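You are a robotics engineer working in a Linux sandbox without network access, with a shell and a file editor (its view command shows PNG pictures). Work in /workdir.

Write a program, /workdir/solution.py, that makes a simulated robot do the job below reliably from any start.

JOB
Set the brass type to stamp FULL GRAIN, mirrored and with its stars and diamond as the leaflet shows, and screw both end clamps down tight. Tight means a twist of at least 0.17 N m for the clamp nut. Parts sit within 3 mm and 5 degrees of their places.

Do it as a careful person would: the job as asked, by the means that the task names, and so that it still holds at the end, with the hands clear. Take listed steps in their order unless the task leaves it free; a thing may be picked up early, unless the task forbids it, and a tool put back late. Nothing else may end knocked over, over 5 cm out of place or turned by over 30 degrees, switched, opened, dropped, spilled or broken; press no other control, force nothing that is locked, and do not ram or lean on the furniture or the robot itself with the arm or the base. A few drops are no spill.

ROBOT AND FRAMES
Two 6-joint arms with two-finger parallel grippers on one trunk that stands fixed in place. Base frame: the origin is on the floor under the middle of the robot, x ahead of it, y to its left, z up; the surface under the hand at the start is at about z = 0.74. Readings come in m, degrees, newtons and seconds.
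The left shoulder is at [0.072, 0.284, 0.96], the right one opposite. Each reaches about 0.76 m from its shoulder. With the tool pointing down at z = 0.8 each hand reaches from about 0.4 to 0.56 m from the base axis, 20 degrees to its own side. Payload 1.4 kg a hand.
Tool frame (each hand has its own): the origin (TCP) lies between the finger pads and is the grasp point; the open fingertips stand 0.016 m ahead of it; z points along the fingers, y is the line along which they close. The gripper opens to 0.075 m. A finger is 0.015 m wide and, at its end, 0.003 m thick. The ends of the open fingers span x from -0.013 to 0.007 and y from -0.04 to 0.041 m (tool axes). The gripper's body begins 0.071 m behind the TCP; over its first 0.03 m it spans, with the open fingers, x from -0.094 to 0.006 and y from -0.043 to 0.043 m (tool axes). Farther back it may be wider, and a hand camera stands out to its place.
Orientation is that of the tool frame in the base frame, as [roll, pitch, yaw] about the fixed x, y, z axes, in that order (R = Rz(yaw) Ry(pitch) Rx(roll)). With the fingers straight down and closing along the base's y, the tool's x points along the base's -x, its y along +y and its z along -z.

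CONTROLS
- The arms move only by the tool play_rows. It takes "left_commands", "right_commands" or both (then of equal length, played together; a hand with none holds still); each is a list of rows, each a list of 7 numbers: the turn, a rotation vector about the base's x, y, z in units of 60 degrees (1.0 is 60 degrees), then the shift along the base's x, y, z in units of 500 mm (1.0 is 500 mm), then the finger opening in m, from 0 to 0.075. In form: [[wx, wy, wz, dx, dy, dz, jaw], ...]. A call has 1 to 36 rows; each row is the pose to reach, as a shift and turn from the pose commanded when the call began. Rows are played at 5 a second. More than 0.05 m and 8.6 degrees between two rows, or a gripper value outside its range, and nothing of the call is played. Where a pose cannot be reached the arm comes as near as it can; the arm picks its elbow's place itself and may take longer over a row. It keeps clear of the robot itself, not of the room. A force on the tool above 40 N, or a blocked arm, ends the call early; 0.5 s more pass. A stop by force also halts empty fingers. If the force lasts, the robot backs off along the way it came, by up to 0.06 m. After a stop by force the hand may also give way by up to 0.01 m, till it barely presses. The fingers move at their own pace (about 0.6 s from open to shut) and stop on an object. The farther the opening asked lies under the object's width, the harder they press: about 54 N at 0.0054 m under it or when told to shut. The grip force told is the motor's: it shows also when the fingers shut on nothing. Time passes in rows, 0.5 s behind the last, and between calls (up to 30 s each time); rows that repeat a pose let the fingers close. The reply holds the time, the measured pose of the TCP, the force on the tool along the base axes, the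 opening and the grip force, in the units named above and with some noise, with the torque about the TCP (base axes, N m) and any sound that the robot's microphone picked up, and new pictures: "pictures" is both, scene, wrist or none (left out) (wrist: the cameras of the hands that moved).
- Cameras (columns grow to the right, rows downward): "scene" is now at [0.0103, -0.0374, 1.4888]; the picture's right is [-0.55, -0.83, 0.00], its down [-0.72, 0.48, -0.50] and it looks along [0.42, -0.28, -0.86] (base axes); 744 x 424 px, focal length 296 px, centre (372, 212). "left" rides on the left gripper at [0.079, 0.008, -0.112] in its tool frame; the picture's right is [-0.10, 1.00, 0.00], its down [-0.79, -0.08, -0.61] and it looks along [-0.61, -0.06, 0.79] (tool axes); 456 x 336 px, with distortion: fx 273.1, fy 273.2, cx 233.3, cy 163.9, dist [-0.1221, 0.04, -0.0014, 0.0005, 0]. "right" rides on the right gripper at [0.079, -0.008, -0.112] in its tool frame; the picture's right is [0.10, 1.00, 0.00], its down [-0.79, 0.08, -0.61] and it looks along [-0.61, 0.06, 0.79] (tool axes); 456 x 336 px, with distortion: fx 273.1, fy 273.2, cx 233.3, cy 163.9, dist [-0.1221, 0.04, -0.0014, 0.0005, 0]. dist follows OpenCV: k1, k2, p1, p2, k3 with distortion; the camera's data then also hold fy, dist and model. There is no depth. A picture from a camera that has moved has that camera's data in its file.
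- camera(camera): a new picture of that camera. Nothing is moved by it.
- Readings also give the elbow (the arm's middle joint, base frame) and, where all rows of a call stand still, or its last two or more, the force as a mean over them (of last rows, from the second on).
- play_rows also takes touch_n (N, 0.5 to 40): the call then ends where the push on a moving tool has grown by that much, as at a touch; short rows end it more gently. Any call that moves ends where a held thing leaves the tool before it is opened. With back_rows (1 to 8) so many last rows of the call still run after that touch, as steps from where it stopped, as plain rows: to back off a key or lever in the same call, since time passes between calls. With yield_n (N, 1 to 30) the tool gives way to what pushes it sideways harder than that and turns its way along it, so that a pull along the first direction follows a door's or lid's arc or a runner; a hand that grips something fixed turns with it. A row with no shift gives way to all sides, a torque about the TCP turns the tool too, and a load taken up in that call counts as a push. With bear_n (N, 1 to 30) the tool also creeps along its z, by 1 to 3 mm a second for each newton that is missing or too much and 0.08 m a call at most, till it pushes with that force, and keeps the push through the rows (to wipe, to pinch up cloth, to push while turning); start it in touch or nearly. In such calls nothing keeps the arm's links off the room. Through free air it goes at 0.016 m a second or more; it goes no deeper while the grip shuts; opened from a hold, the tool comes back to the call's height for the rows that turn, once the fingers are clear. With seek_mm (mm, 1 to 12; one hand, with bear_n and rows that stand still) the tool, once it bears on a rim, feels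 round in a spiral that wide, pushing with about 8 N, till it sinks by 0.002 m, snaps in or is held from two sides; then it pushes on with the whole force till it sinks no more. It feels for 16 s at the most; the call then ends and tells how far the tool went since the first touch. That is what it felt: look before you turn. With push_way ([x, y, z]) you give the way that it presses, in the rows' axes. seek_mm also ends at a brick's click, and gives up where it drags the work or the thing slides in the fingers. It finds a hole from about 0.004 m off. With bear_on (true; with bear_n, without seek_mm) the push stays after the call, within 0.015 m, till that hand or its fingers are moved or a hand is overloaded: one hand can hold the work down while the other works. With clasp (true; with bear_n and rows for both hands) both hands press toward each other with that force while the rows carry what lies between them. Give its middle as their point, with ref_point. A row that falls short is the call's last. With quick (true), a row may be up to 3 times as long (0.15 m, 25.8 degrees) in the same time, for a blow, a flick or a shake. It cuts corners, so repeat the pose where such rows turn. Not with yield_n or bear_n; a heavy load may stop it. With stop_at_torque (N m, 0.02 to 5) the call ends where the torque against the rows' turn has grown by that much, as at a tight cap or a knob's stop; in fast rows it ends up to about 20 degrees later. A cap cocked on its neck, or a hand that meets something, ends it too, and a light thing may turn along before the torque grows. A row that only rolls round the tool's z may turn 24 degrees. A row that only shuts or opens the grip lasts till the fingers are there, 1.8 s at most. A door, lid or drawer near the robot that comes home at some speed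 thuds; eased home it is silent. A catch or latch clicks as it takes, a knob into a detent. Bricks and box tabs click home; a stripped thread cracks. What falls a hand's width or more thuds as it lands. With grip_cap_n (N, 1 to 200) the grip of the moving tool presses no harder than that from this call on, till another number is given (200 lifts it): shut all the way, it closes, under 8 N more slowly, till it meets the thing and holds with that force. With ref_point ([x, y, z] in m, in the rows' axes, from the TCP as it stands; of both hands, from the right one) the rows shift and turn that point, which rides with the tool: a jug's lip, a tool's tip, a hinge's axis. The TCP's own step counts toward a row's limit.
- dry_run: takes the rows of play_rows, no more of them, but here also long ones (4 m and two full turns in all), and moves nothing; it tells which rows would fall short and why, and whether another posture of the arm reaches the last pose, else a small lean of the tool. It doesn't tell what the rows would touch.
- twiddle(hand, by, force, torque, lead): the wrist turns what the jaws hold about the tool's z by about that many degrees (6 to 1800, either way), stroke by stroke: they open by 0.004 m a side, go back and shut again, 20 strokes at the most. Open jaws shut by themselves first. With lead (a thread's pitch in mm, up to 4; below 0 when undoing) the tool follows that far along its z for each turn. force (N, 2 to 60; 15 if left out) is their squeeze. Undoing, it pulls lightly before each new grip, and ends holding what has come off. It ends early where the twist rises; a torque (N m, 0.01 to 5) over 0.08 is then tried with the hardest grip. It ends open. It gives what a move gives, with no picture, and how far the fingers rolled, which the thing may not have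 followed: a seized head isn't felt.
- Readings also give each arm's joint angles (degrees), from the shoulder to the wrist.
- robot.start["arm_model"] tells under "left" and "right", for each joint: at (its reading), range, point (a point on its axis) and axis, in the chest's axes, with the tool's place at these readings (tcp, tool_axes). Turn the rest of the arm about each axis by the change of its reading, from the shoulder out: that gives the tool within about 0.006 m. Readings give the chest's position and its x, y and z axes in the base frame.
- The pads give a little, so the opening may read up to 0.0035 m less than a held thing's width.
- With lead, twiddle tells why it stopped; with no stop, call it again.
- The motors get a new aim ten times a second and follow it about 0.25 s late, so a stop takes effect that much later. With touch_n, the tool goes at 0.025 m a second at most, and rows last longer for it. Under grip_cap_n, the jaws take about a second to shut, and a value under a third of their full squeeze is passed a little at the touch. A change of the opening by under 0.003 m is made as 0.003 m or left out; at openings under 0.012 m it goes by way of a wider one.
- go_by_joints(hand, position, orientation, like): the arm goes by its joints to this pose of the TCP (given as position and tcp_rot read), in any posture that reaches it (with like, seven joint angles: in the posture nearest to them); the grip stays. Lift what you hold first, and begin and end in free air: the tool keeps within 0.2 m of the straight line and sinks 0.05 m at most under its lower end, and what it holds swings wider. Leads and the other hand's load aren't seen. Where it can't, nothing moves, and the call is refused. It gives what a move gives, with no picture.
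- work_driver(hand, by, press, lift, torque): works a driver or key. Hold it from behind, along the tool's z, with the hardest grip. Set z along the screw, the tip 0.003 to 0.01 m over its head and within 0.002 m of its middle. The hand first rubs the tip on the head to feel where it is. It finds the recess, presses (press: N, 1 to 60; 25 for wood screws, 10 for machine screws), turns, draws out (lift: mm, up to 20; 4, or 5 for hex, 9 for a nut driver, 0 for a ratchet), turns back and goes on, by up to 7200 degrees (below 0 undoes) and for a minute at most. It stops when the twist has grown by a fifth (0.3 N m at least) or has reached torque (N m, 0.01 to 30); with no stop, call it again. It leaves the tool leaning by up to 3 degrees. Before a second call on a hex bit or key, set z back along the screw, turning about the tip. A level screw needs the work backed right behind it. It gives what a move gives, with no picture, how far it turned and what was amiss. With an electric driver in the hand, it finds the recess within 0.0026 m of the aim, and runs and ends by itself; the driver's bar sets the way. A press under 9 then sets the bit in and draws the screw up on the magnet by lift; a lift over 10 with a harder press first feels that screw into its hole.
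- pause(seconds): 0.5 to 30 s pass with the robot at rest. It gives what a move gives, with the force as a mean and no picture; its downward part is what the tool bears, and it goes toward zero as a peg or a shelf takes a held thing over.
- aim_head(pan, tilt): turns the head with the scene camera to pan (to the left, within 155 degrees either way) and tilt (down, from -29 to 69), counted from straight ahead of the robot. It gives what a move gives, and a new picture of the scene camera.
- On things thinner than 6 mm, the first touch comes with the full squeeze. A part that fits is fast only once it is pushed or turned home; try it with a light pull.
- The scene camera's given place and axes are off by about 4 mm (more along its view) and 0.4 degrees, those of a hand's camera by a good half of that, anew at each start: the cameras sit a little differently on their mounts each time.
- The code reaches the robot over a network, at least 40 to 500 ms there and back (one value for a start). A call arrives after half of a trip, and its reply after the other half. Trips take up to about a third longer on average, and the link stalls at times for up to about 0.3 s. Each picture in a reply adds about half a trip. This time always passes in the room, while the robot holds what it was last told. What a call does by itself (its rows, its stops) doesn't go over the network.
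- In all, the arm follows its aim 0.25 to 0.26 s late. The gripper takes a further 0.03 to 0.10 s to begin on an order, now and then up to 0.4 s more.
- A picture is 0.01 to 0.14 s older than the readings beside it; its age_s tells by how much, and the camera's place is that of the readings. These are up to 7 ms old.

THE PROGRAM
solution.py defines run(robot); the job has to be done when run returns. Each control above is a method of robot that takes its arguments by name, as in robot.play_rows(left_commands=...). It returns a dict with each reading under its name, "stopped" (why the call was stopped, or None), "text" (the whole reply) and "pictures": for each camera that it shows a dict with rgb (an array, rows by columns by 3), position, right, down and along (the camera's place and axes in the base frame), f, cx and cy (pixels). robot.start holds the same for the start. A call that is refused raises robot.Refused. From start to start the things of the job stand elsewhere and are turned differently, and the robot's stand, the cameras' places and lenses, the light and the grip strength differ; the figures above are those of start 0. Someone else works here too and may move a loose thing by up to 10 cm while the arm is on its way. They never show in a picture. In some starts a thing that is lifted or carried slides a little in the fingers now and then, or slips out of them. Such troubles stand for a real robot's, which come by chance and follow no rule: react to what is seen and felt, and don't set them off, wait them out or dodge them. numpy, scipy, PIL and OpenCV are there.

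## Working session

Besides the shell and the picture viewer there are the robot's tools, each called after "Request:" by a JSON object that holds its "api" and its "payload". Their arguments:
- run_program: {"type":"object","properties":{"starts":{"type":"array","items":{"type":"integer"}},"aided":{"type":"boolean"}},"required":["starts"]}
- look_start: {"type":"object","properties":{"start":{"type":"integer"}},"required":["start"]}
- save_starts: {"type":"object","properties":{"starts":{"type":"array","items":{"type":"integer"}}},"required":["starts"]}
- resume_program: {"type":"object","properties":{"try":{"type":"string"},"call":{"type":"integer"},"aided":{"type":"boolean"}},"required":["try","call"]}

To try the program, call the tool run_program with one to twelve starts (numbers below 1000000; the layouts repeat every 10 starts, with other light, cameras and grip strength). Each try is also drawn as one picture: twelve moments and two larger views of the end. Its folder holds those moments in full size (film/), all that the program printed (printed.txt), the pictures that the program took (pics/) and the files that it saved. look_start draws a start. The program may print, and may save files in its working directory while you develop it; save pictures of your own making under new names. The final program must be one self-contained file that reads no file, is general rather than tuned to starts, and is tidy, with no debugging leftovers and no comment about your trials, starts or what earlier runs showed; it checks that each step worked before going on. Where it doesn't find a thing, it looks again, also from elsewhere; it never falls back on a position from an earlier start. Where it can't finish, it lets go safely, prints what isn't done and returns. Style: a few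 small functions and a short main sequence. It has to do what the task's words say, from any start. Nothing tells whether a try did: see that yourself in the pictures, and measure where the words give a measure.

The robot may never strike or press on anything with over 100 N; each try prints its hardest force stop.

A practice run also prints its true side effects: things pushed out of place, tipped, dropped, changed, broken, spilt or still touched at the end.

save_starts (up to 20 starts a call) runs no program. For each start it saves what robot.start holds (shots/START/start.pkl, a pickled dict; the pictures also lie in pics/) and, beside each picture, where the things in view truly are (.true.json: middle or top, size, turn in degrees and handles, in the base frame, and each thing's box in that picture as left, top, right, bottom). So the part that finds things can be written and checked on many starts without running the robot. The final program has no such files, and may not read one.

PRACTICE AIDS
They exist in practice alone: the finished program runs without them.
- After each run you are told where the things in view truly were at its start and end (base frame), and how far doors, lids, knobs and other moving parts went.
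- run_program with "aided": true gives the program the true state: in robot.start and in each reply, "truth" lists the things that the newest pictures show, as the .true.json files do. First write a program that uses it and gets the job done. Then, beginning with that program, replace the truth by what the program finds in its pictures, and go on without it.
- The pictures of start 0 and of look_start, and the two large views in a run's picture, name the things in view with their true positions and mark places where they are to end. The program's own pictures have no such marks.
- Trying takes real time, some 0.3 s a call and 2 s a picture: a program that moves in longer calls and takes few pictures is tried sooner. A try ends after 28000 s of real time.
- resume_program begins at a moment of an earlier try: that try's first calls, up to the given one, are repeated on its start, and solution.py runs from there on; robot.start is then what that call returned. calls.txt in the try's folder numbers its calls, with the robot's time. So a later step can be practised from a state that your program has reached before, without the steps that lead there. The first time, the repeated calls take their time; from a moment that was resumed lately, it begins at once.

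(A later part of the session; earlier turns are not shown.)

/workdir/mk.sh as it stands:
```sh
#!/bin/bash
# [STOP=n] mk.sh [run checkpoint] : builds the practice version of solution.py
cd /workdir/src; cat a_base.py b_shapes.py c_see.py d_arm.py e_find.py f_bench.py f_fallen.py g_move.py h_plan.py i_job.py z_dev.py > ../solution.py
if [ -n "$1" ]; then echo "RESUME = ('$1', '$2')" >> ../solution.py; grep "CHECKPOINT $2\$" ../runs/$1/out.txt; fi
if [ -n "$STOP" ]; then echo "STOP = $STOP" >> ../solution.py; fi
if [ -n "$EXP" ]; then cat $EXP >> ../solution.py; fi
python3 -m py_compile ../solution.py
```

```bash
cd /workdir && cat src/a_base.py src/b_shapes.py src/c_see.py | cut -c1-200
```

```text
"""Sets FULL GRAIN in the type holder and screws both end clamps down.

Lengths are in mm and angles in degrees; poses are 4 x 4 matrices. The arms' readings are some
degrees off, so a Kalman filter learns their errors, together with the places of the things, from
the edges that the hand cameras see. Every grasp is planned against a model of the table.
"""
import functools
import itertools
from collections import namedtuple

import cv2
import numpy as np
from numpy.linalg import inv, norm
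from scipy.ndimage import find_objects, label
from scipy.spatial import ConvexHull
from scipy.spatial.transform import Rotation

TABLE_Z = 740.0


class Trouble(Exception):
    """A step did not work out, and may be tried again."""


class Hopeless(Exception):
    """The job cannot be finished."""


# ---------------------------------------------------------------- poses

def pose(xyz=(0, 0, 0), turn=(0, 0, 0)):
    """The pose with this position and this rotation vector."""
    m = np.eye(4)
    m[:3, :3] = cv2.Rodrigues(np.radians(np.array(turn, float)))[0]
    m[:3, 3] = xyz
    return m


def six(m):
    """Position and rotation vector of a pose."""
    return np.r_[m[:3, 3], Rotation.from_matrix(m[:3, :3]).as_rotvec(degrees=True)]


def spin(axis, angle):
    """The turn about the x, y or z axis (0, 1, 2), for one angle or for many."""
    a = np.radians(angle)
    m = np.tile(np.eye(4), np.shape(a) + (1, 1))
    i, j = (axis + 1) % 3, (axis + 2) % 3
    m[..., i, i] = m[..., j, j] = np.cos(a)
    m[..., j, i], m[..., i, j] = np.sin(a), -np.sin(a)
    return m


def shift(x=0.0, y=0.0, z=0.0):
    m = np.eye(4)
    m[:3, 3] = x, y, z
    return m


def nudged(m, change):
    """The pose shifted, and turned about its own origin, along the outer axes."""
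    out = pose(turn=change[3:]) @ m
    out[:3, 3] = m[:3, 3] + change[:3]
    return out


def between(a, b):
    """The change that nudges pose a to pose b."""
    return np.r_[b[:3, 3] - a[:3, 3], six(b @ inv(a))[3:]]


def apply(m, points):
    return points @ np.swapaxes(m[..., :3, :3], -1, -2) + (m[:3, 3] if m.ndim == 2 else m[..., None, :3, 3])


def heading(m):
    return np.degrees(np.arctan2(m[1, 0], m[0, 0]))


def tilt(m):
    return np.degrees(np.arccos(np.clip(m[2, 2], -1, 1)))


def far(point, others):
    return all(norm(point - other) > 18 for other in others)


def unit(v):
    return v / (norm(v, axis=-1, keepdims=True) + 1e-12)


# ---------------------------------------------------------------- kinematics

DOWN = spin(1, 180)
AXES = 2, 1, 1, 1, 2, 0
LINKS = [shift(20), shift(z=264) @ spin(1, -90), shift(245, 0, 60), shift(74.1), shift(),
         spin(1, 90) @ shift(44, 0, 166.2)]
LOWEST, HIGHEST = np.array([[-120, -60, 32, -86, -80, -115], [120, 115, 165, 86, 80, 115.0]])


def chain(root, q):
    """The frames of the six joints and, last, that of the tool."""
    frames = [root]
    for k in range(6):
        frames.append(frames[-1] @ spin(AXES[k], q[..., k]) @ LINKS[k])
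    return frames


def joints(root, tool):
    """The joint angles for one or many poses of the tool; the elbow is under 15 if out of reach."""
    tool = inv(root) @ tool
    wrist = tool[..., :3, 3] - 44 * tool[..., :3, 0] - 166.2 * tool[..., :3, 2]
    yaw = np.degrees(np.arctan2(wrist[..., 1], wrist[..., 0]))
    hand = spin(2, -yaw) @ tool
    side, pitch = np.arcsin(hand[..., 1, 2]), np.arctan2(-hand[..., 2, 2], hand[..., 0, 2])
    out = np.hypot(wrist[..., 0], wrist[..., 1]) - 20 - 74.1 * np.cos(pitch)
    up = wrist[..., 2] + 74.1 * np.sin(pitch)
    upper, fore = 264, np.hypot(245, 60)
    bend = np.arccos(np.clip((out ** 2 + up ** 2 - upper ** 2 - fore ** 2) / (2 * upper * fore), -1, 1))
    lift = np.arctan2(out, up) - np.arctan2(fore * np.sin(bend), upper + fore * np.cos(bend))
    elbow = bend + np.arctan2(60, 245)
    rest = spin(2, -np.degrees(side)) @ spin(1, -np.degrees(pitch)) @ hand
    roll = np.arctan2(rest[..., 2, 1], rest[..., 1, 1])
    return np.stack([yaw, *np.degrees([lift, elbow, pitch - lift - elbow + np.pi / 2, side, roll])], -1)


def leeway(q):
    """How far the joints are from the ends of their useful ranges."""
    return np.minimum(q - LOWEST, HIGHEST - q).min(-1)

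# ---------------------------------------------------------------- shapes

TABLE, DARK, STEEL, FLANK, BRASS, GLYPH, CAP, WOOD, SPARES, PLANK, PAPER, UNKNOWN = STUFFS = range(12)


def stuff_looks():
    """How each stuff shows in the features of a picture: its cool or warm tint, and whether it is also bright."""
    looks = {DARK: (1, 0), STEEL: (.3, 0), FLANK: (.4, 0), BRASS: (-1, 0), GLYPH: (-1, 1.5), CAP: (.9, 1),
             WOOD: (-1, .3), SPARES: (-1, .3), PAPER: (.8, 0)}
    return np.float32([looks.get(stuff, (0, 0)) for stuff in STUFFS])


def stuff_contrasts():
    """For two stuffs, the weights of red, green and blue whose sum rises by about 1 from the one to the other."""
    pairs = {(BRASS, TABLE): (0, 0, 1), (BRASS, STEEL): (0, 0, 1.6), (BRASS, DARK): (-5, 0, 5),
             (BRASS, GLYPH): (0, 1, 0), (BRASS, FLANK): (-2, 0, 3), (BRASS, PAPER): (-2, 0, 2.6),
             (BRASS, PLANK): (0, 0, 4), (DARK, TABLE): (1.1, .4, -.5), (DARK, STEEL): (.6, .6, .6),
             (DARK, CAP): (.4, .4, .4), (TABLE, CAP): (-3, 0, 3.4), (STEEL, CAP): (-3, 0, 3.4),
             (WOOD, TABLE): (-.8, 0, 1.7), (PLANK, TABLE): (-.8, 0, 1.7), (TABLE, PAPER): (-2.5, 0, 2.5)}
    contrasts = np.zeros((len(STUFFS), len(STUFFS), 3), np.float32)
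    for (one, other), weights in pairs.items():
        contrasts[one, other], contrasts[other, one] = weights, np.negative(weights)
    return contrasts


LOOKS, CONTRAST = stuff_looks(), stuff_contrasts()


def prism(outline, low, high):
    return np.array([(x, y, z) for z in (low, high) for x, y in outline], float)


def box(xs, ys, zs):
    return np.array(list(itertools.product(xs, ys, zs)), float)


def ring(x, y, radius, corners=16):
    a = np.arange(corners) * 2 * np.pi / corners
    return np.c_[x + radius * np.cos(a), y + radius * np.sin(a)]


class Shape:
    """Convex solids (corners, stuff), of which the first is the one to grip, and level marks on them.

    A mark is an outline, its height, and the stuffs inside and outside it.
    """

    def __init__(self, solids, marks=(), step=2.0):
        self.solids, self.marks = [corners for corners, _ in solids], marks
        self.stuff = np.array([stuff for _, stuff in solids])
        self.corners = np.vstack(self.solids)
        self.middle = (self.corners.min(0) + self.corners.max(0)) / 2
        self.radius = norm(self.corners - self.middle, axis=1).max()
        hulls = [ConvexHull(corners) for corners in self.solids]
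        faces = [np.unique(hull.equations.round(5), axis=0) for hull in hulls]
        self.planes = np.array([np.resize(f, (max(map(len, faces)), 4)) for f in faces])
        lines = [(*line, k, self.stuff[k], -1) for k, hull in enumerate(hulls) for line in self.creases(hull)]
        for outline, z, inner, outer in marks:
            way = np.sign(cv2.contourArea(np.float32(outline), True))
            corners = np.c_[outline, np.full(len(outline), z)]
            for a, b in zip(corners, np.roll(corners, -1, 0)):
                out = unit(np.cross(b - a, (0, 0, way)))
                lines.append((a, b, out * 1e-6 + (0, 0, 1), out * 1e-6 - (0, 0, 1), -1, inner, outer))
        samples = [(a + (b - a) * (k + .5) / n, unit(b - a), *rest) for a, b, *rest in lines
                   for n in [max(1, int(norm(b - a) / step))] for k in range(n)]
        self.at, self.along, self.face1, self.face2, self.owner, self.inner, self.outer = map(np.array, zip(*samples))

    @staticmethod
    def creases(hull):
        for k, (facet, others) in enumerate(zip(hull.simplices, hull.neighbors)):
            for opposite, other in enumerate(others):
                one, two = hull.equations[[k, other], :3]
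                if other > k and one @ two < 0.999:
                    yield *hull.points[np.delete(facet, opposite)], one, two

    def hits(self, eye, rays):
        """For each ray and solid, at how many ray lengths the ray enters it."""
        slope = (rays @ self.planes[..., :3].reshape(-1, 3).T).reshape(len(rays), *self.planes.shape[:2])
        steps = -(self.planes[..., :3] @ eye + self.planes[..., 3]) / (slope + 1e-12)
        enter, leave = np.where(slope < 0, steps, -np.inf).max(2), np.where(slope < 0, np.inf, steps).min(2)
        return np.where((enter < leave) & (enter > 0), enter, np.inf)

    def shows(self, tint):
        """Whether it can look warm (-1) or cool (1)."""
        return UNKNOWN in self.stuff or max(LOOKS[self.stuff, 0] * tint) > 0

    def laid(self, up):
        """The pose in which it lies on the table, over the origin, with this direction of its own upward."""
        lean, side = np.degrees([np.arctan2(np.hypot(*up[:2]), up[2]), np.arctan2(up[1], up[0])])
        turn = spin(1, -lean) @ spin(2, -side)
        return shift(*-apply(turn, self.middle)[:2], TABLE_Z - apply(turn, self.corners)[:, 2].min()) @ turn

    def resting(self, place):
        """The pose in which it lies on the face that is lowest at this pose."""
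        ups = -ConvexHull(self.corners).equations[:, :3].round(6) + 0.0
        return self.laid(ups[np.argmax(ups @ place[2, :3])])

    def distance(self, points):
        """About how far the points lie outside the shape."""
        return (points @ self.planes[..., :3].reshape(-1, 3).T + self.planes[..., 3].ravel()).reshape(
            len(points), *self.planes.shape[:2]).max(2).min(1)


# Width of each type, and its sign as it prints (outlines in 0.096 mm, holes after a bar).
TYPES = {
    'star': (12, '0,54 12,21 47,27 24,0 47,-27 12,-21 0,-54 -12,-21 -47,-27 -24,0 -47,27 -12,21'),
    'diamond': (9, '0,52 33,0 0,-52 -33,0'),
    'F': (13, '-52,-70 -52,70 52,70 52,47 -23,47 -23,4 50,4 50,-19 -23,-19 -23,-70'),
    'U': (14, '-61,70 -32,70 -32,-16 -24,-40 0,-49 24,-40 32,-16 32,70 61,70 61,-17 53,-47 32,-66 0,-72 '
              '-32,-66 -53,-47 -61,-17'),
    'L': (13, '-52,70 -23,70 -23,-47 52,-47 52,-70 -52,-70'),
    'G': (15, '64,34 48,60 4,72 -35,64 -60,39 -68,0 -60,-39 -35,-64 4,-72 40,-66 68,-48 68,4 6,4 6,-18 42,-18 '
              '42,-37 4,-49 -28,-36 -39,0 -28,36 4,49 27,43 38,27'),
    'R': (16, '-64,-70 -64,70 10,70 37,65 54,49 59,27 52,3 27,-12 64,-70 31,-70 -1,-16 -35,-16 -35,-70|'
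              '-35,6 7,6 24,12 29,26 24,41 6,47 -35,47'),
    'A': (16, '-68,-70 -17,70 17,70 68,-70 39,-70 26,-34 -26,-34 -39,-70|-19,-12 0,48 19,-12'),
    'I': (8, '-15,-70 -15,70 15,70 15,-70'),
    'N': (14, '-60,-70 -60,70 -26,70 34,-38 34,70 60,70 60,-70 26,-70 -34,38 -34,-70'),
    'E': (14, '-57,-70 -57,70 53,70 53,47 -28,47 -28,12 47,12 47,-10 -28,-10 -28,-47 57,-47 57,-70'),
    'T': (15, '-60,70 60,70 60,47 15,47 15,-70 -15,-70 -15,47 -60,47'),
    'O': (16, '0,72 37,64 61,39 70,0 61,-39 37,-64 0,-72 -37,-64 -61,-39 -70,0 -61,39 -37,64|'
              '0,49 30,36 40,0 30,-36 0,-49 -30,-36 -40,0 -30,36')}
TEXT = ['star', *'FULL', 'diamond', *'GRAIN', 'star']
TYPE_HEIGHT, SHOULDER = 23.0, 21.3
BASE_TOP, FLOOR, WALL_TOP, CHANNEL_END, STUD, STUD_TOP = 12.0, 34.0, 42.0, 79.3, 118.0, 33.5
FOOT, HOLE, THREAD_TOP, SLIDE, GROOVE = 6.0, 13.0, 24.0, 11.0, 9.5
PAD_FRONT, PAD_BACK, TIP = 7.0, -3.5, 16.0


def glyph(name):
    """The mirrored outlines of a sign, as seen on its type from above."""
    return [np.array([p.split(',') for p in loop.split()], float) * (-.096, .096) for loop in TYPES[name][1].split('|')]


def type_shape(name):
    half = TYPES[name][0] / 2
    outline, *holes = glyph(name)
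    marks = [(outline, TYPE_HEIGHT, GLYPH, BRASS)] + [(hole, TYPE_HEIGHT, BRASS, GLYPH) for hole in holes]
    return Shape([(box((-half, half), (-10, 10), (0, SHOULDER)), BRASS)], marks)


def holder_shape():
    solids = [(box((-137.7, 137.7), (-29.7, 29.7), (0, BASE_TOP)), DARK)]
    for ys, top in ((-10.5, 10.5), FLOOR), ((-16.4, -10.5), WALL_TOP), ((10.5, 16.4), WALL_TOP):
        solids += [(box((-CHANNEL_END, CHANNEL_END), ys, zs), stuff)
                   for zs, stuff in (((BASE_TOP, top - .2), FLANK), ((top - .2, top), STEEL))]
    solids += [(prism(ring(x, 0, 3, 10), BASE_TOP, STUD_TOP), STEEL) for x in (-STUD, STUD)]
    screws = [(ring(x, y, 3.5, 8), BASE_TOP + 1, STEEL, DARK) for x in (-68, 68) for y in (-24, 24)]
    return Shape(solids, screws, step=3)


def nut_shape(disc=None, hole=None):
    """A nut shines where it faces up: on a disc round its hole, at these heights, or else on its x side."""
    barrels = (12.2, 10, 22), (6, 0, 10)
    solids = [(prism(ring(0, 0, radius), *ends), STEEL) for radius, *ends in barrels]
    if disc:
        return Shape(solids, [(ring(0, 0, 11.8), disc, CAP, TABLE), (ring(0, 0, 3.3, 24), hole, DARK, CAP)])
    for (radius, low, high), k in itertools.product(barrels, range(-2, 2)):
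        strip = [ring(0, 0, radius + out)[k + i] for out in (.2, -.3) for i in (0, 1)]
        solids.append((prism(strip, low - .1, high + .1), CAP))
    return Shape(solids)


def lump_shape():
    """A part of which only the middle is known."""
    shape = Shape([(prism(ring(0, 0, 15, 24), -5, 2), UNKNOWN), (box((-1, 1), (-1, 1), (-25, 0)), UNKNOWN)])
    shape.corners = box(range(-45, 46, 15), range(-45, 46, 15), (-40, 2))  # How far it may stick out when carried.
    return shape


def leaflet_shape():
    strips = [(box((-212, 212), (y, y + 19), (-3, 0)), PAPER if y < 80 else UNKNOWN) for y in range(0, 300, 19)]
    drawings = ((-77, -24), (180, 207)), ((22, 80), (182, 204)), ((-64, 14), (74, 85)), ((88, 168), (57, 69))
    return Shape(strips, [(box(xs, ys, [0])[[0, 1, 3, 2], :2], 0, BRASS, PAPER) for xs, ys in drawings], step=8)


def obstacle(*blocks):
    return Shape([(box(*sides), UNKNOWN) for sides in blocks], step=500)


def finger_solids(side, opening):
    """A finger in the tool frame: its pointed end and its thick root."""
    levels = [(TIP, PAD_BACK, 0, 2.85), (-11, -28.3, .3, 7.6), (-60, -107, 5.5, 28)]
    rings = [box((PAD_FRONT, back), side * (opening / 2 + np.array(ys)), (z,)) for z, back, *ys in levels]
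    return [np.vstack(rings[:2]), np.vstack(rings[1:])]


def fingers(opening):
    return Shape([pair for side in (1, -1) for pair in zip(finger_solids(side, opening), (DARK, UNKNOWN))], step=1.5)


@functools.cache
def hand_points(narrow, wide):
    """Points all over the hand, with the room that its fingers sweep between two openings."""
    points = []
    for z, side in itertools.product((16, 14, 12, 9, 6, 3, 0, -4, -8, -13, -19, -26, -35, -46), (1, -1)):
        back, thick = (np.interp(z, (-46, -11, TIP), ends) for ends in ((-85, -28.3, PAD_BACK), (22, 7.6, 2.85)))
        across = side * np.linspace(narrow / 2, wide / 2 + thick, 3)
        points.append(box(np.linspace(back, PAD_FRONT, 4 + (16 - z) // 8), across, [z]))
    body = box(np.linspace(-98, 10, 7), np.linspace(-62, 62, 8), (-55, -105))
    camera = apply(shift(85, 0, -118) @ spin(1, -38), box((-22, 0, 22), (-26, -9, 9, 26), (-22, -7, 7, 22)))
< truncated lines 332-344 >
...,
                             ((570, 900), (-600, 600), (0, 255)))}
PARTS = TEXT + ['clamp', 'nut'] * 2
# The turn after which a shape looks the same.
PERIOD = dict.fromkeys(SHAPES, 360) | dict.fromkeys(['star', 'diamond', *'INO'], 180) | {'nut': 15, 'upturned nut': 15}
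# How clamps and nuts can come to rest: the shape that they show, and which direction of it points up.
POSTURES = [('clamp', (0, 0, 1)), ('clamp', (0, 1, 0)), ('clamp', (0, -1, 0)),
            ('upturned clamp', (1, 0, 0)), ('upturned clamp', (-28, 0, -46)),
            ('nut', (0, 0, 1)), ('lying nut', (1, 0, 0)), ('upturned nut', (0, 0, -1))]
# ---------------------------------------------------------------- estimation

class Belief:
    """Mean and covariance of everything that is estimated."""

    def __init__(self):
        self.x, self.cov = np.zeros(0), np.zeros((0, 0))

    def add(self, sigma, mean=0.0):
        known = len(self.x)
        self.x = np.r_[self.x, np.zeros(len(sigma)) + mean]
        self.cov = np.pad(self.cov, (0, len(sigma)))
        self.cov[known:, known:] = np.diag(np.square(sigma))
        return np.arange(known, len(self.x))

    def forget(self, slots, keep, sigma):
        self.x[slots] *= keep
        self.cov[slots] *= keep
        self.cov[:, slots] *= keep
        self.cov[slots, slots] += (1 - keep ** 2) * np.square(sigma)

    def spread(self, function, slots, noise):
        """For a pose that depends on these slots: its covariance with some noise, and the filter's gain for it."""
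        centre = function(self.x)
        steps = np.eye(len(self.x))[slots] * 0.01
        slope = np.array([between(centre, function(self.x + step)) for step in steps]).T * 100
        cross = self.cov[:, slots] @ slope.T
        own = slope @ cross[slots] + np.diag(np.square(noise))
        return own, cross @ inv(own)


class Thing:
    """A thing that lies on the table, sits on another thing (its base), or rides in the tool frame of an arm."""

    def __init__(self, belief, name, place, sigma, shape=None):
        self.belief, self.name, self.shape = belief, name, shape or SHAPES[name]
        self.own, self.seen, self.clarity = belief.add(sigma), None, np.inf
        self.put(place, sigma)

    def put(self, place, sigma, arm=None, base=None):
        self.belief.forget(self.own, 0, sigma)
        self.guess, self.arm, self.base = place, arm, base
        self.slots = np.r_[self.own, base.own] if base else self.own

    def at(self, x=None):
        place = nudged(self.guess, (self.belief.x if x is None else x)[self.own])
        return self.base.at(x) @ place if self.base else place

    def loosen(self, changes):
        """Allows for it having moved by about each of these changes, either way."""
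        self.belief.cov[np.ix_(self.own, self.own)] += np.transpose(changes) @ changes


# ---------------------------------------------------------------- pictures

# The share of edges that agree, less a toll for a great change; how many of the sign's agree, less half of all.
Fit = namedtuple('Fit', 'share sign change cov')
BURNT = .94  # A colour above this may be any brighter.


def sample(image, pixels):
    flat = np.float32(pixels).reshape(len(pixels), -1, 2)
    found = cv2.remap(image, flat, None, cv2.INTER_CUBIC, borderMode=cv2.BORDER_REPLICATE)
    return found.reshape(pixels.shape[:-1] + image.shape[2:])


def opened(mask, size):
    """The mask without what is thinner than this size."""
    return cv2.morphologyEx(mask, cv2.MORPH_OPEN, np.ones((size, size)))


def closed(mask, size):
    """The mask without the gaps that are thinner than this size."""
    return cv2.morphologyEx(mask, cv2.MORPH_CLOSE, np.ones((size, size)))


def fill(image, outline, value, border=0):
    outline = np.int32(np.round(np.clip(outline, -3e4, 3e4) * 16))
    cv2.fillPoly(image, [outline], value, shift=4)
    if border:
        cv2.polylines(image, [outline], True, value, int(2 * border), shift=4)


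class View:
    """A picture, in linear colours in which the table is white, with the pose of its camera."""

    def __init__(self, belief, picture, eye, slots, arm=None):
        self.belief, self.eye, self.slots, self.arm = belief, eye, slots, arm
        self.focal = np.array([picture['f'], picture.get('fy', picture['f'])])
        self.centre, self.lens = np.array([picture['cx'], picture['cy']]), np.array(picture.get('dist', [0.0] * 5))
        self.colour = (np.float32(picture['rgb']) / 255) ** 2.2
        self.free = np.zeros(self.colour.shape[:2], np.uint8)
        self.free[4:-4, 4:-4] = 1

    def white(self, pixels):
        """The colour of the table, which most of these pixels show; where it is burnt out, shadows tell its hue."""
        colours = sample(self.colour, pixels[self.shows(pixels)])
        light = colours.sum(1)
        white = np.median(colours[light >= np.percentile(light, 50)], 0)
        red, _, blue = np.moveaxis(self.colour, -1, 0)
        shadows = self.colour[(red > .5) & (red < .9) & (blue > .4 * red) & (blue < .9 * red)]
        if white[0] > BURNT and len(shadows) > 50:
            hue = np.median(shadows / shadows[:, :1], 0)
            white = hue * max(white / hue)
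        return white

    def balance(self, pixels):
        """Scales the colours by those of the table, and works out the features."""
        burnt, white = self.colour > BURNT, self.white(pixels)
        self.colour /= white
        self.colour = np.maximum(self.colour, burnt * np.minimum(self.colour.max(2, keepdims=True), 1))
        self.dazzled = white[2] > .8
        red, green, blue = np.moveaxis(cv2.GaussianBlur(self.colour, (0, 0), .6), -1, 0)
        tint = np.clip(9 * (blue - red) / (red + green + blue + .1), -1, 1)
        tint[burnt[..., 0] & (closed(np.uint8(tint < -.9), 15) > 0)] = -1  # What is burnt out amid brass is a sign.
        shine = np.clip(cv2.dilate(green * (tint < -.9), np.ones((21, 21))), .5, 1)
        self.features = np.dstack([tint, tint ** 2 * np.clip(3 * green / shine - 1.2, 0, 1.5)])

    def brass_among(self, wood):
        """The features, less the tint of the wood in these pixels; brass is much poorer in blue."""
        warm = wood & (self.features[..., 0] < 0)
        if not warm.any():
            return self.features
        red, green, blue = np.moveaxis(cv2.GaussianBlur(self.colour, (0, 0), .8), -1, 0)
        ratio = red * blue / (green ** 2 + 1e-4)
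        brass = np.clip(6 - 7 * ratio / np.median(ratio[warm]), 0, 1)
        brass = opened(closed(brass, 3), 7)
        return self.features * np.where(warm, brass, 1)[..., None]

    def pixels(self, points):
        """Where points of the camera's frame show."""
        x, y = np.moveaxis(points[..., :2] / np.maximum(points[..., 2:], 1), -1, 0)
        k1, k2, p1, p2, _ = self.lens
        r2 = np.minimum(x * x + y * y, 2)
        gain = 1 + k1 * r2 + k2 * r2 * r2
        bent = x * gain + 2 * p1 * x * y + p2 * (r2 + 2 * x * x), y * gain + p1 * (r2 + 2 * y * y) + 2 * p2 * x * y
        return np.stack(bent, -1) * self.focal + self.centre

    def rays(self, pixels):
        flat = cv2.undistortPoints(((pixels - self.centre) / self.focal).reshape(-1, 1, 2), np.eye(3), self.lens)
        return np.c_[flat[:, 0], np.ones(len(flat))]

    def ground(self, pixels, height):
        """Where these pixels lie in the base frame, at this height above the table."""
        eye = self.eye(self.belief.x)
        rays = self.rays(pixels) @ eye[:3, :3].T
        return eye[:3, 3] + rays * (TABLE_Z + height - eye[2, 3]) / np.minimum(rays[:, 2:], -.01)

    def clarity(self, point):
        """How many pixels a millimetre of a level face there takes up, at the least."""
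        sight = self.eye(self.belief.x)[:3, 3] - point
        return self.focal[0] * sight[2] / (sight @ sight)

    def cover(self, bodies, border):
        """Which pixels the bodies (shape, pose) cover, with a border."""
        rows, columns = self.free.shape
        grid = np.mgrid[.5:columns:2, .5:rows:2].T
        mask = np.isfinite(cast(bodies, self.rays(grid))[0]).reshape(grid.shape[:2])
        return cv2.dilate(np.uint8(mask).repeat(2, 0).repeat(2, 1), np.ones((2 * border + 1,) * 2)) > 0

    def shows(self, pixels):
        u, v = np.moveaxis(np.clip(pixels, 0, np.array(self.free.shape[::-1]) - 1).round().astype(int), -1, 0)
        return self.free[v, u] > 0

    def relative(self, thing, x):
        """The pose of a thing in the camera's frame."""
        return inv(self.arm.mount(x) if thing.arm else self.eye(x)) @ thing.at(x)

    def bodies(self, things, skip=None):
        """Shapes and poses of the things in the camera's frame."""
        back, mount = inv(self.eye(self.belief.x)), inv(self.arm.mount(self.belief.x)) if self.arm else None
        return [(thing.shape, (mount if thing.arm else back) @ thing.at())
                for thing in things if thing is not skip and thing.arm in (None, self.arm)]


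def cast(bodies, rays):
    """Depth and stuff of the first of the bodies (shape, pose) that each ray of the camera meets."""
    depth, stuff, ways = np.full(len(rays), np.inf), np.full(len(rays), TABLE), unit(rays)
    for shape, place in bodies:
        middle = apply(place, shape.middle)
        near = np.flatnonzero(middle @ middle - np.maximum(ways @ middle, 0) ** 2 < shape.radius ** 2)
        if not len(near):
            continue
        hits = shape.hits(inv(place)[:3, 3], rays[near] @ place[:3, :3])
        first = hits.min(1) < depth[near]
        depth[near[first]], stuff[near[first]] = hits.min(1)[first], shape.stuff[hits.argmin(1)[first]]
    return depth, stuff


def edges(view, shape, place, others):
    """The edges that show well: pixels, normals, colour weights, how they move with the pose, which are marks."""
    turn, points = place[:3, :3].T, apply(place, shape.at)
    rim = ((shape.face1 @ turn) * points).sum(1) * ((shape.face2 @ turn) * points).sum(1) < 0
    k = np.flatnonzero(rim & view.shows(view.pixels(points)) & (points[:, 2] > 30))
    points, out = points[k], unit(np.cross(shape.along[k] @ turn, points[k]))
    out *= np.sign((out * ((shape.face1[k] + shape.face2[k]) @ turn)).sum(1, keepdims=True))
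    own = shape.hits(inv(place)[:3, 3], points @ turn.T)
    own[shape.owner[k, None] == np.arange(own.shape[1])] = np.inf
    clear = np.minimum(own.min(1), cast(others, points)[0]) > 1 - 0.7 / points[:, 2]
    depth, beyond = cast([(shape, place)] + others, points + out * points[:, 2:] * 2 / view.focal[0])
    weights = CONTRAST[shape.inner[k], np.where(shape.outer[k] < 0, beyond, shape.outer[k])]
    good = clear & (depth > 1 - 4 / points[:, 2]) & weights.any(1) & ~(view.dazzled & (shape.inner[k] == CAP))
    points, out, k = points[good], out[good], k[good]
    pixels = view.pixels(points)
    normals = unit(view.pixels(points + shape.along[k] @ turn * .01) - pixels)[:, ::-1] * (1, -1)
    normals *= np.sign(((view.pixels(points + out * .01) - pixels) * normals).sum(1, keepdims=True))
    moves = [np.eye(3)[i] if i < 3 else np.cross(np.radians(np.eye(3)[i - 3]), points - place[:3, 3]) for i in range(6)]
    moves = np.stack([view.pixels(points + move * .01) - pixels for move in moves], -1) * 100
    return pixels, normals, weights[good], moves, shape.owner[k] < 0


def snap(view, pixels, normals, weights, reach):
    """How far along each normal the edge lies, and how strong it is."""
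    steps = np.arange(-reach - 1, reach + 1.01, .5)
    line = pixels[:, None] + steps[:, None] * normals[:, None]
    aside = normals[:, None, ::-1] * (.6, -.6)
    profile = np.einsum('nsc,nc->ns', sample(view.colour, line + aside) + sample(view.colour, line - aside), weights)
    rise, steps = (profile[:, 4:] + profile[:, 3:-1] - profile[:, 1:-3] - profile[:, :-4]) / 6, steps[2:-2]
    peaks = np.where((rise[:, 1:-1] >= rise[:, :-2]) & (rise[:, 1:-1] >= rise[:, 2:]), rise[:, 1:-1], 0)
    rows, k = np.arange(len(rise)), (peaks * np.exp(-.5 * (steps[1:-1] / reach) ** 2)).argmax(1)
    before, peak, after = (rise[rows, k + i] for i in range(3))
    fraction = np.clip((before - after) / np.minimum(before - 2 * peak + after, -1e-9), -1, 1) / 4
    return steps[k + 1] + fraction, peaks[rows, k]


def rough_fit(view, found, prior, boldness):
    """The change of pose that puts the edges on contrast, by sampling ever more closely."""
    pixels, normals, weights, moves, _ = (a[::max(1, len(a) // 120)] for a in found)
    mean, cov, chance = np.zeros(6), prior * boldness, np.random.default_rng(0)
    for _ in range(9):
        width = np.sqrt(np.einsum('nik,kl,nil->n', moves, cov, moves).mean())
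        if width < 1.5:
            break
        gap = np.clip(width / 3, 1.5, 6)
        soft = cv2.GaussianBlur(np.minimum(view.colour, 1.3), (0, 0), gap / 2)
        tries = chance.multivariate_normal(mean, cov, 500)
        spots = pixels + np.einsum('nik,mk->mni', moves, tries)
        rise = ((sample(soft, spots + gap * normals) - sample(soft, spots - gap * normals)) * weights).sum(2)
        score = np.where(view.shows(spots), np.tanh(rise * 3), .2).mean(1)
        best = tries[np.argsort(-score + .004 * ((tries @ inv(prior)) * tries).sum(1))[:25]]
        mean, cov = best.mean(0), np.cov(best.T) + cov * .1
    return mean


def fine_fit(view, shape, place, prior, others, change):
    """Draws the edges of a shape to those of the picture, beginning with a change of its pose."""
    stiff = np.pad(inv(prior), (0, 1))
    stiff[6, 6] = 0.3 ** -2  # The last unknown is how far light spills over dark edges.
    for reach in (4, 2.5, 2):
        pixels, normals, weights, moves, marks = edges(view, shape, nudged(place, change), others)
        if len(pixels) < 10:
            return Fit(0, 0, change, prior)
        offset, strength = snap(view, pixels, normals, weights, reach)
        slope = np.c_[np.einsum('nik,ni->nk', moves, normals), np.sign(weights.sum(1))]
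        wanted, miss = offset + slope[:, :6] @ change, offset
        for scale in (reach / 2, reach / 3, reach / 4, reach / 4):
            trust = np.clip(strength / .05 - .5, 0, 1) / (1 + (miss / scale) ** 2) / (.12 * max(1, len(miss) / 30))
            cov = inv(stiff + (slope.T * trust) @ slope)
            solved = cov @ (slope.T * trust) @ wanted
            miss = wanted - slope @ solved
        change = solved[:6]
    agree = (strength > .04) & (abs(miss) < 1)
    return Fit(agree.mean() - change @ inv(prior) @ change / 150, np.sum(agree[marks] - .5), change, cov[:6, :6])


def fit(view, shape, place, prior, others):
    """The best fit of a shape to the picture; None if it is hidden."""
    found, fits = edges(view, shape, place, others), []
    if len(found[0]) < 10:
        return None
    for boldness in 1, .2, 2.5, .5, 0:
        start = rough_fit(view, found, prior, boldness)
        fits.append(fine_fit(view, shape, place, prior, others, start))
        if fits[-1].share > .85 or not start.any() and boldness >= 1:
            break
    return max(fits, key=lambda one: one.share)
```

```bash
cd /workdir && ./mk.sh && wc -l solution.py
```

```text
2015 solution.py
```

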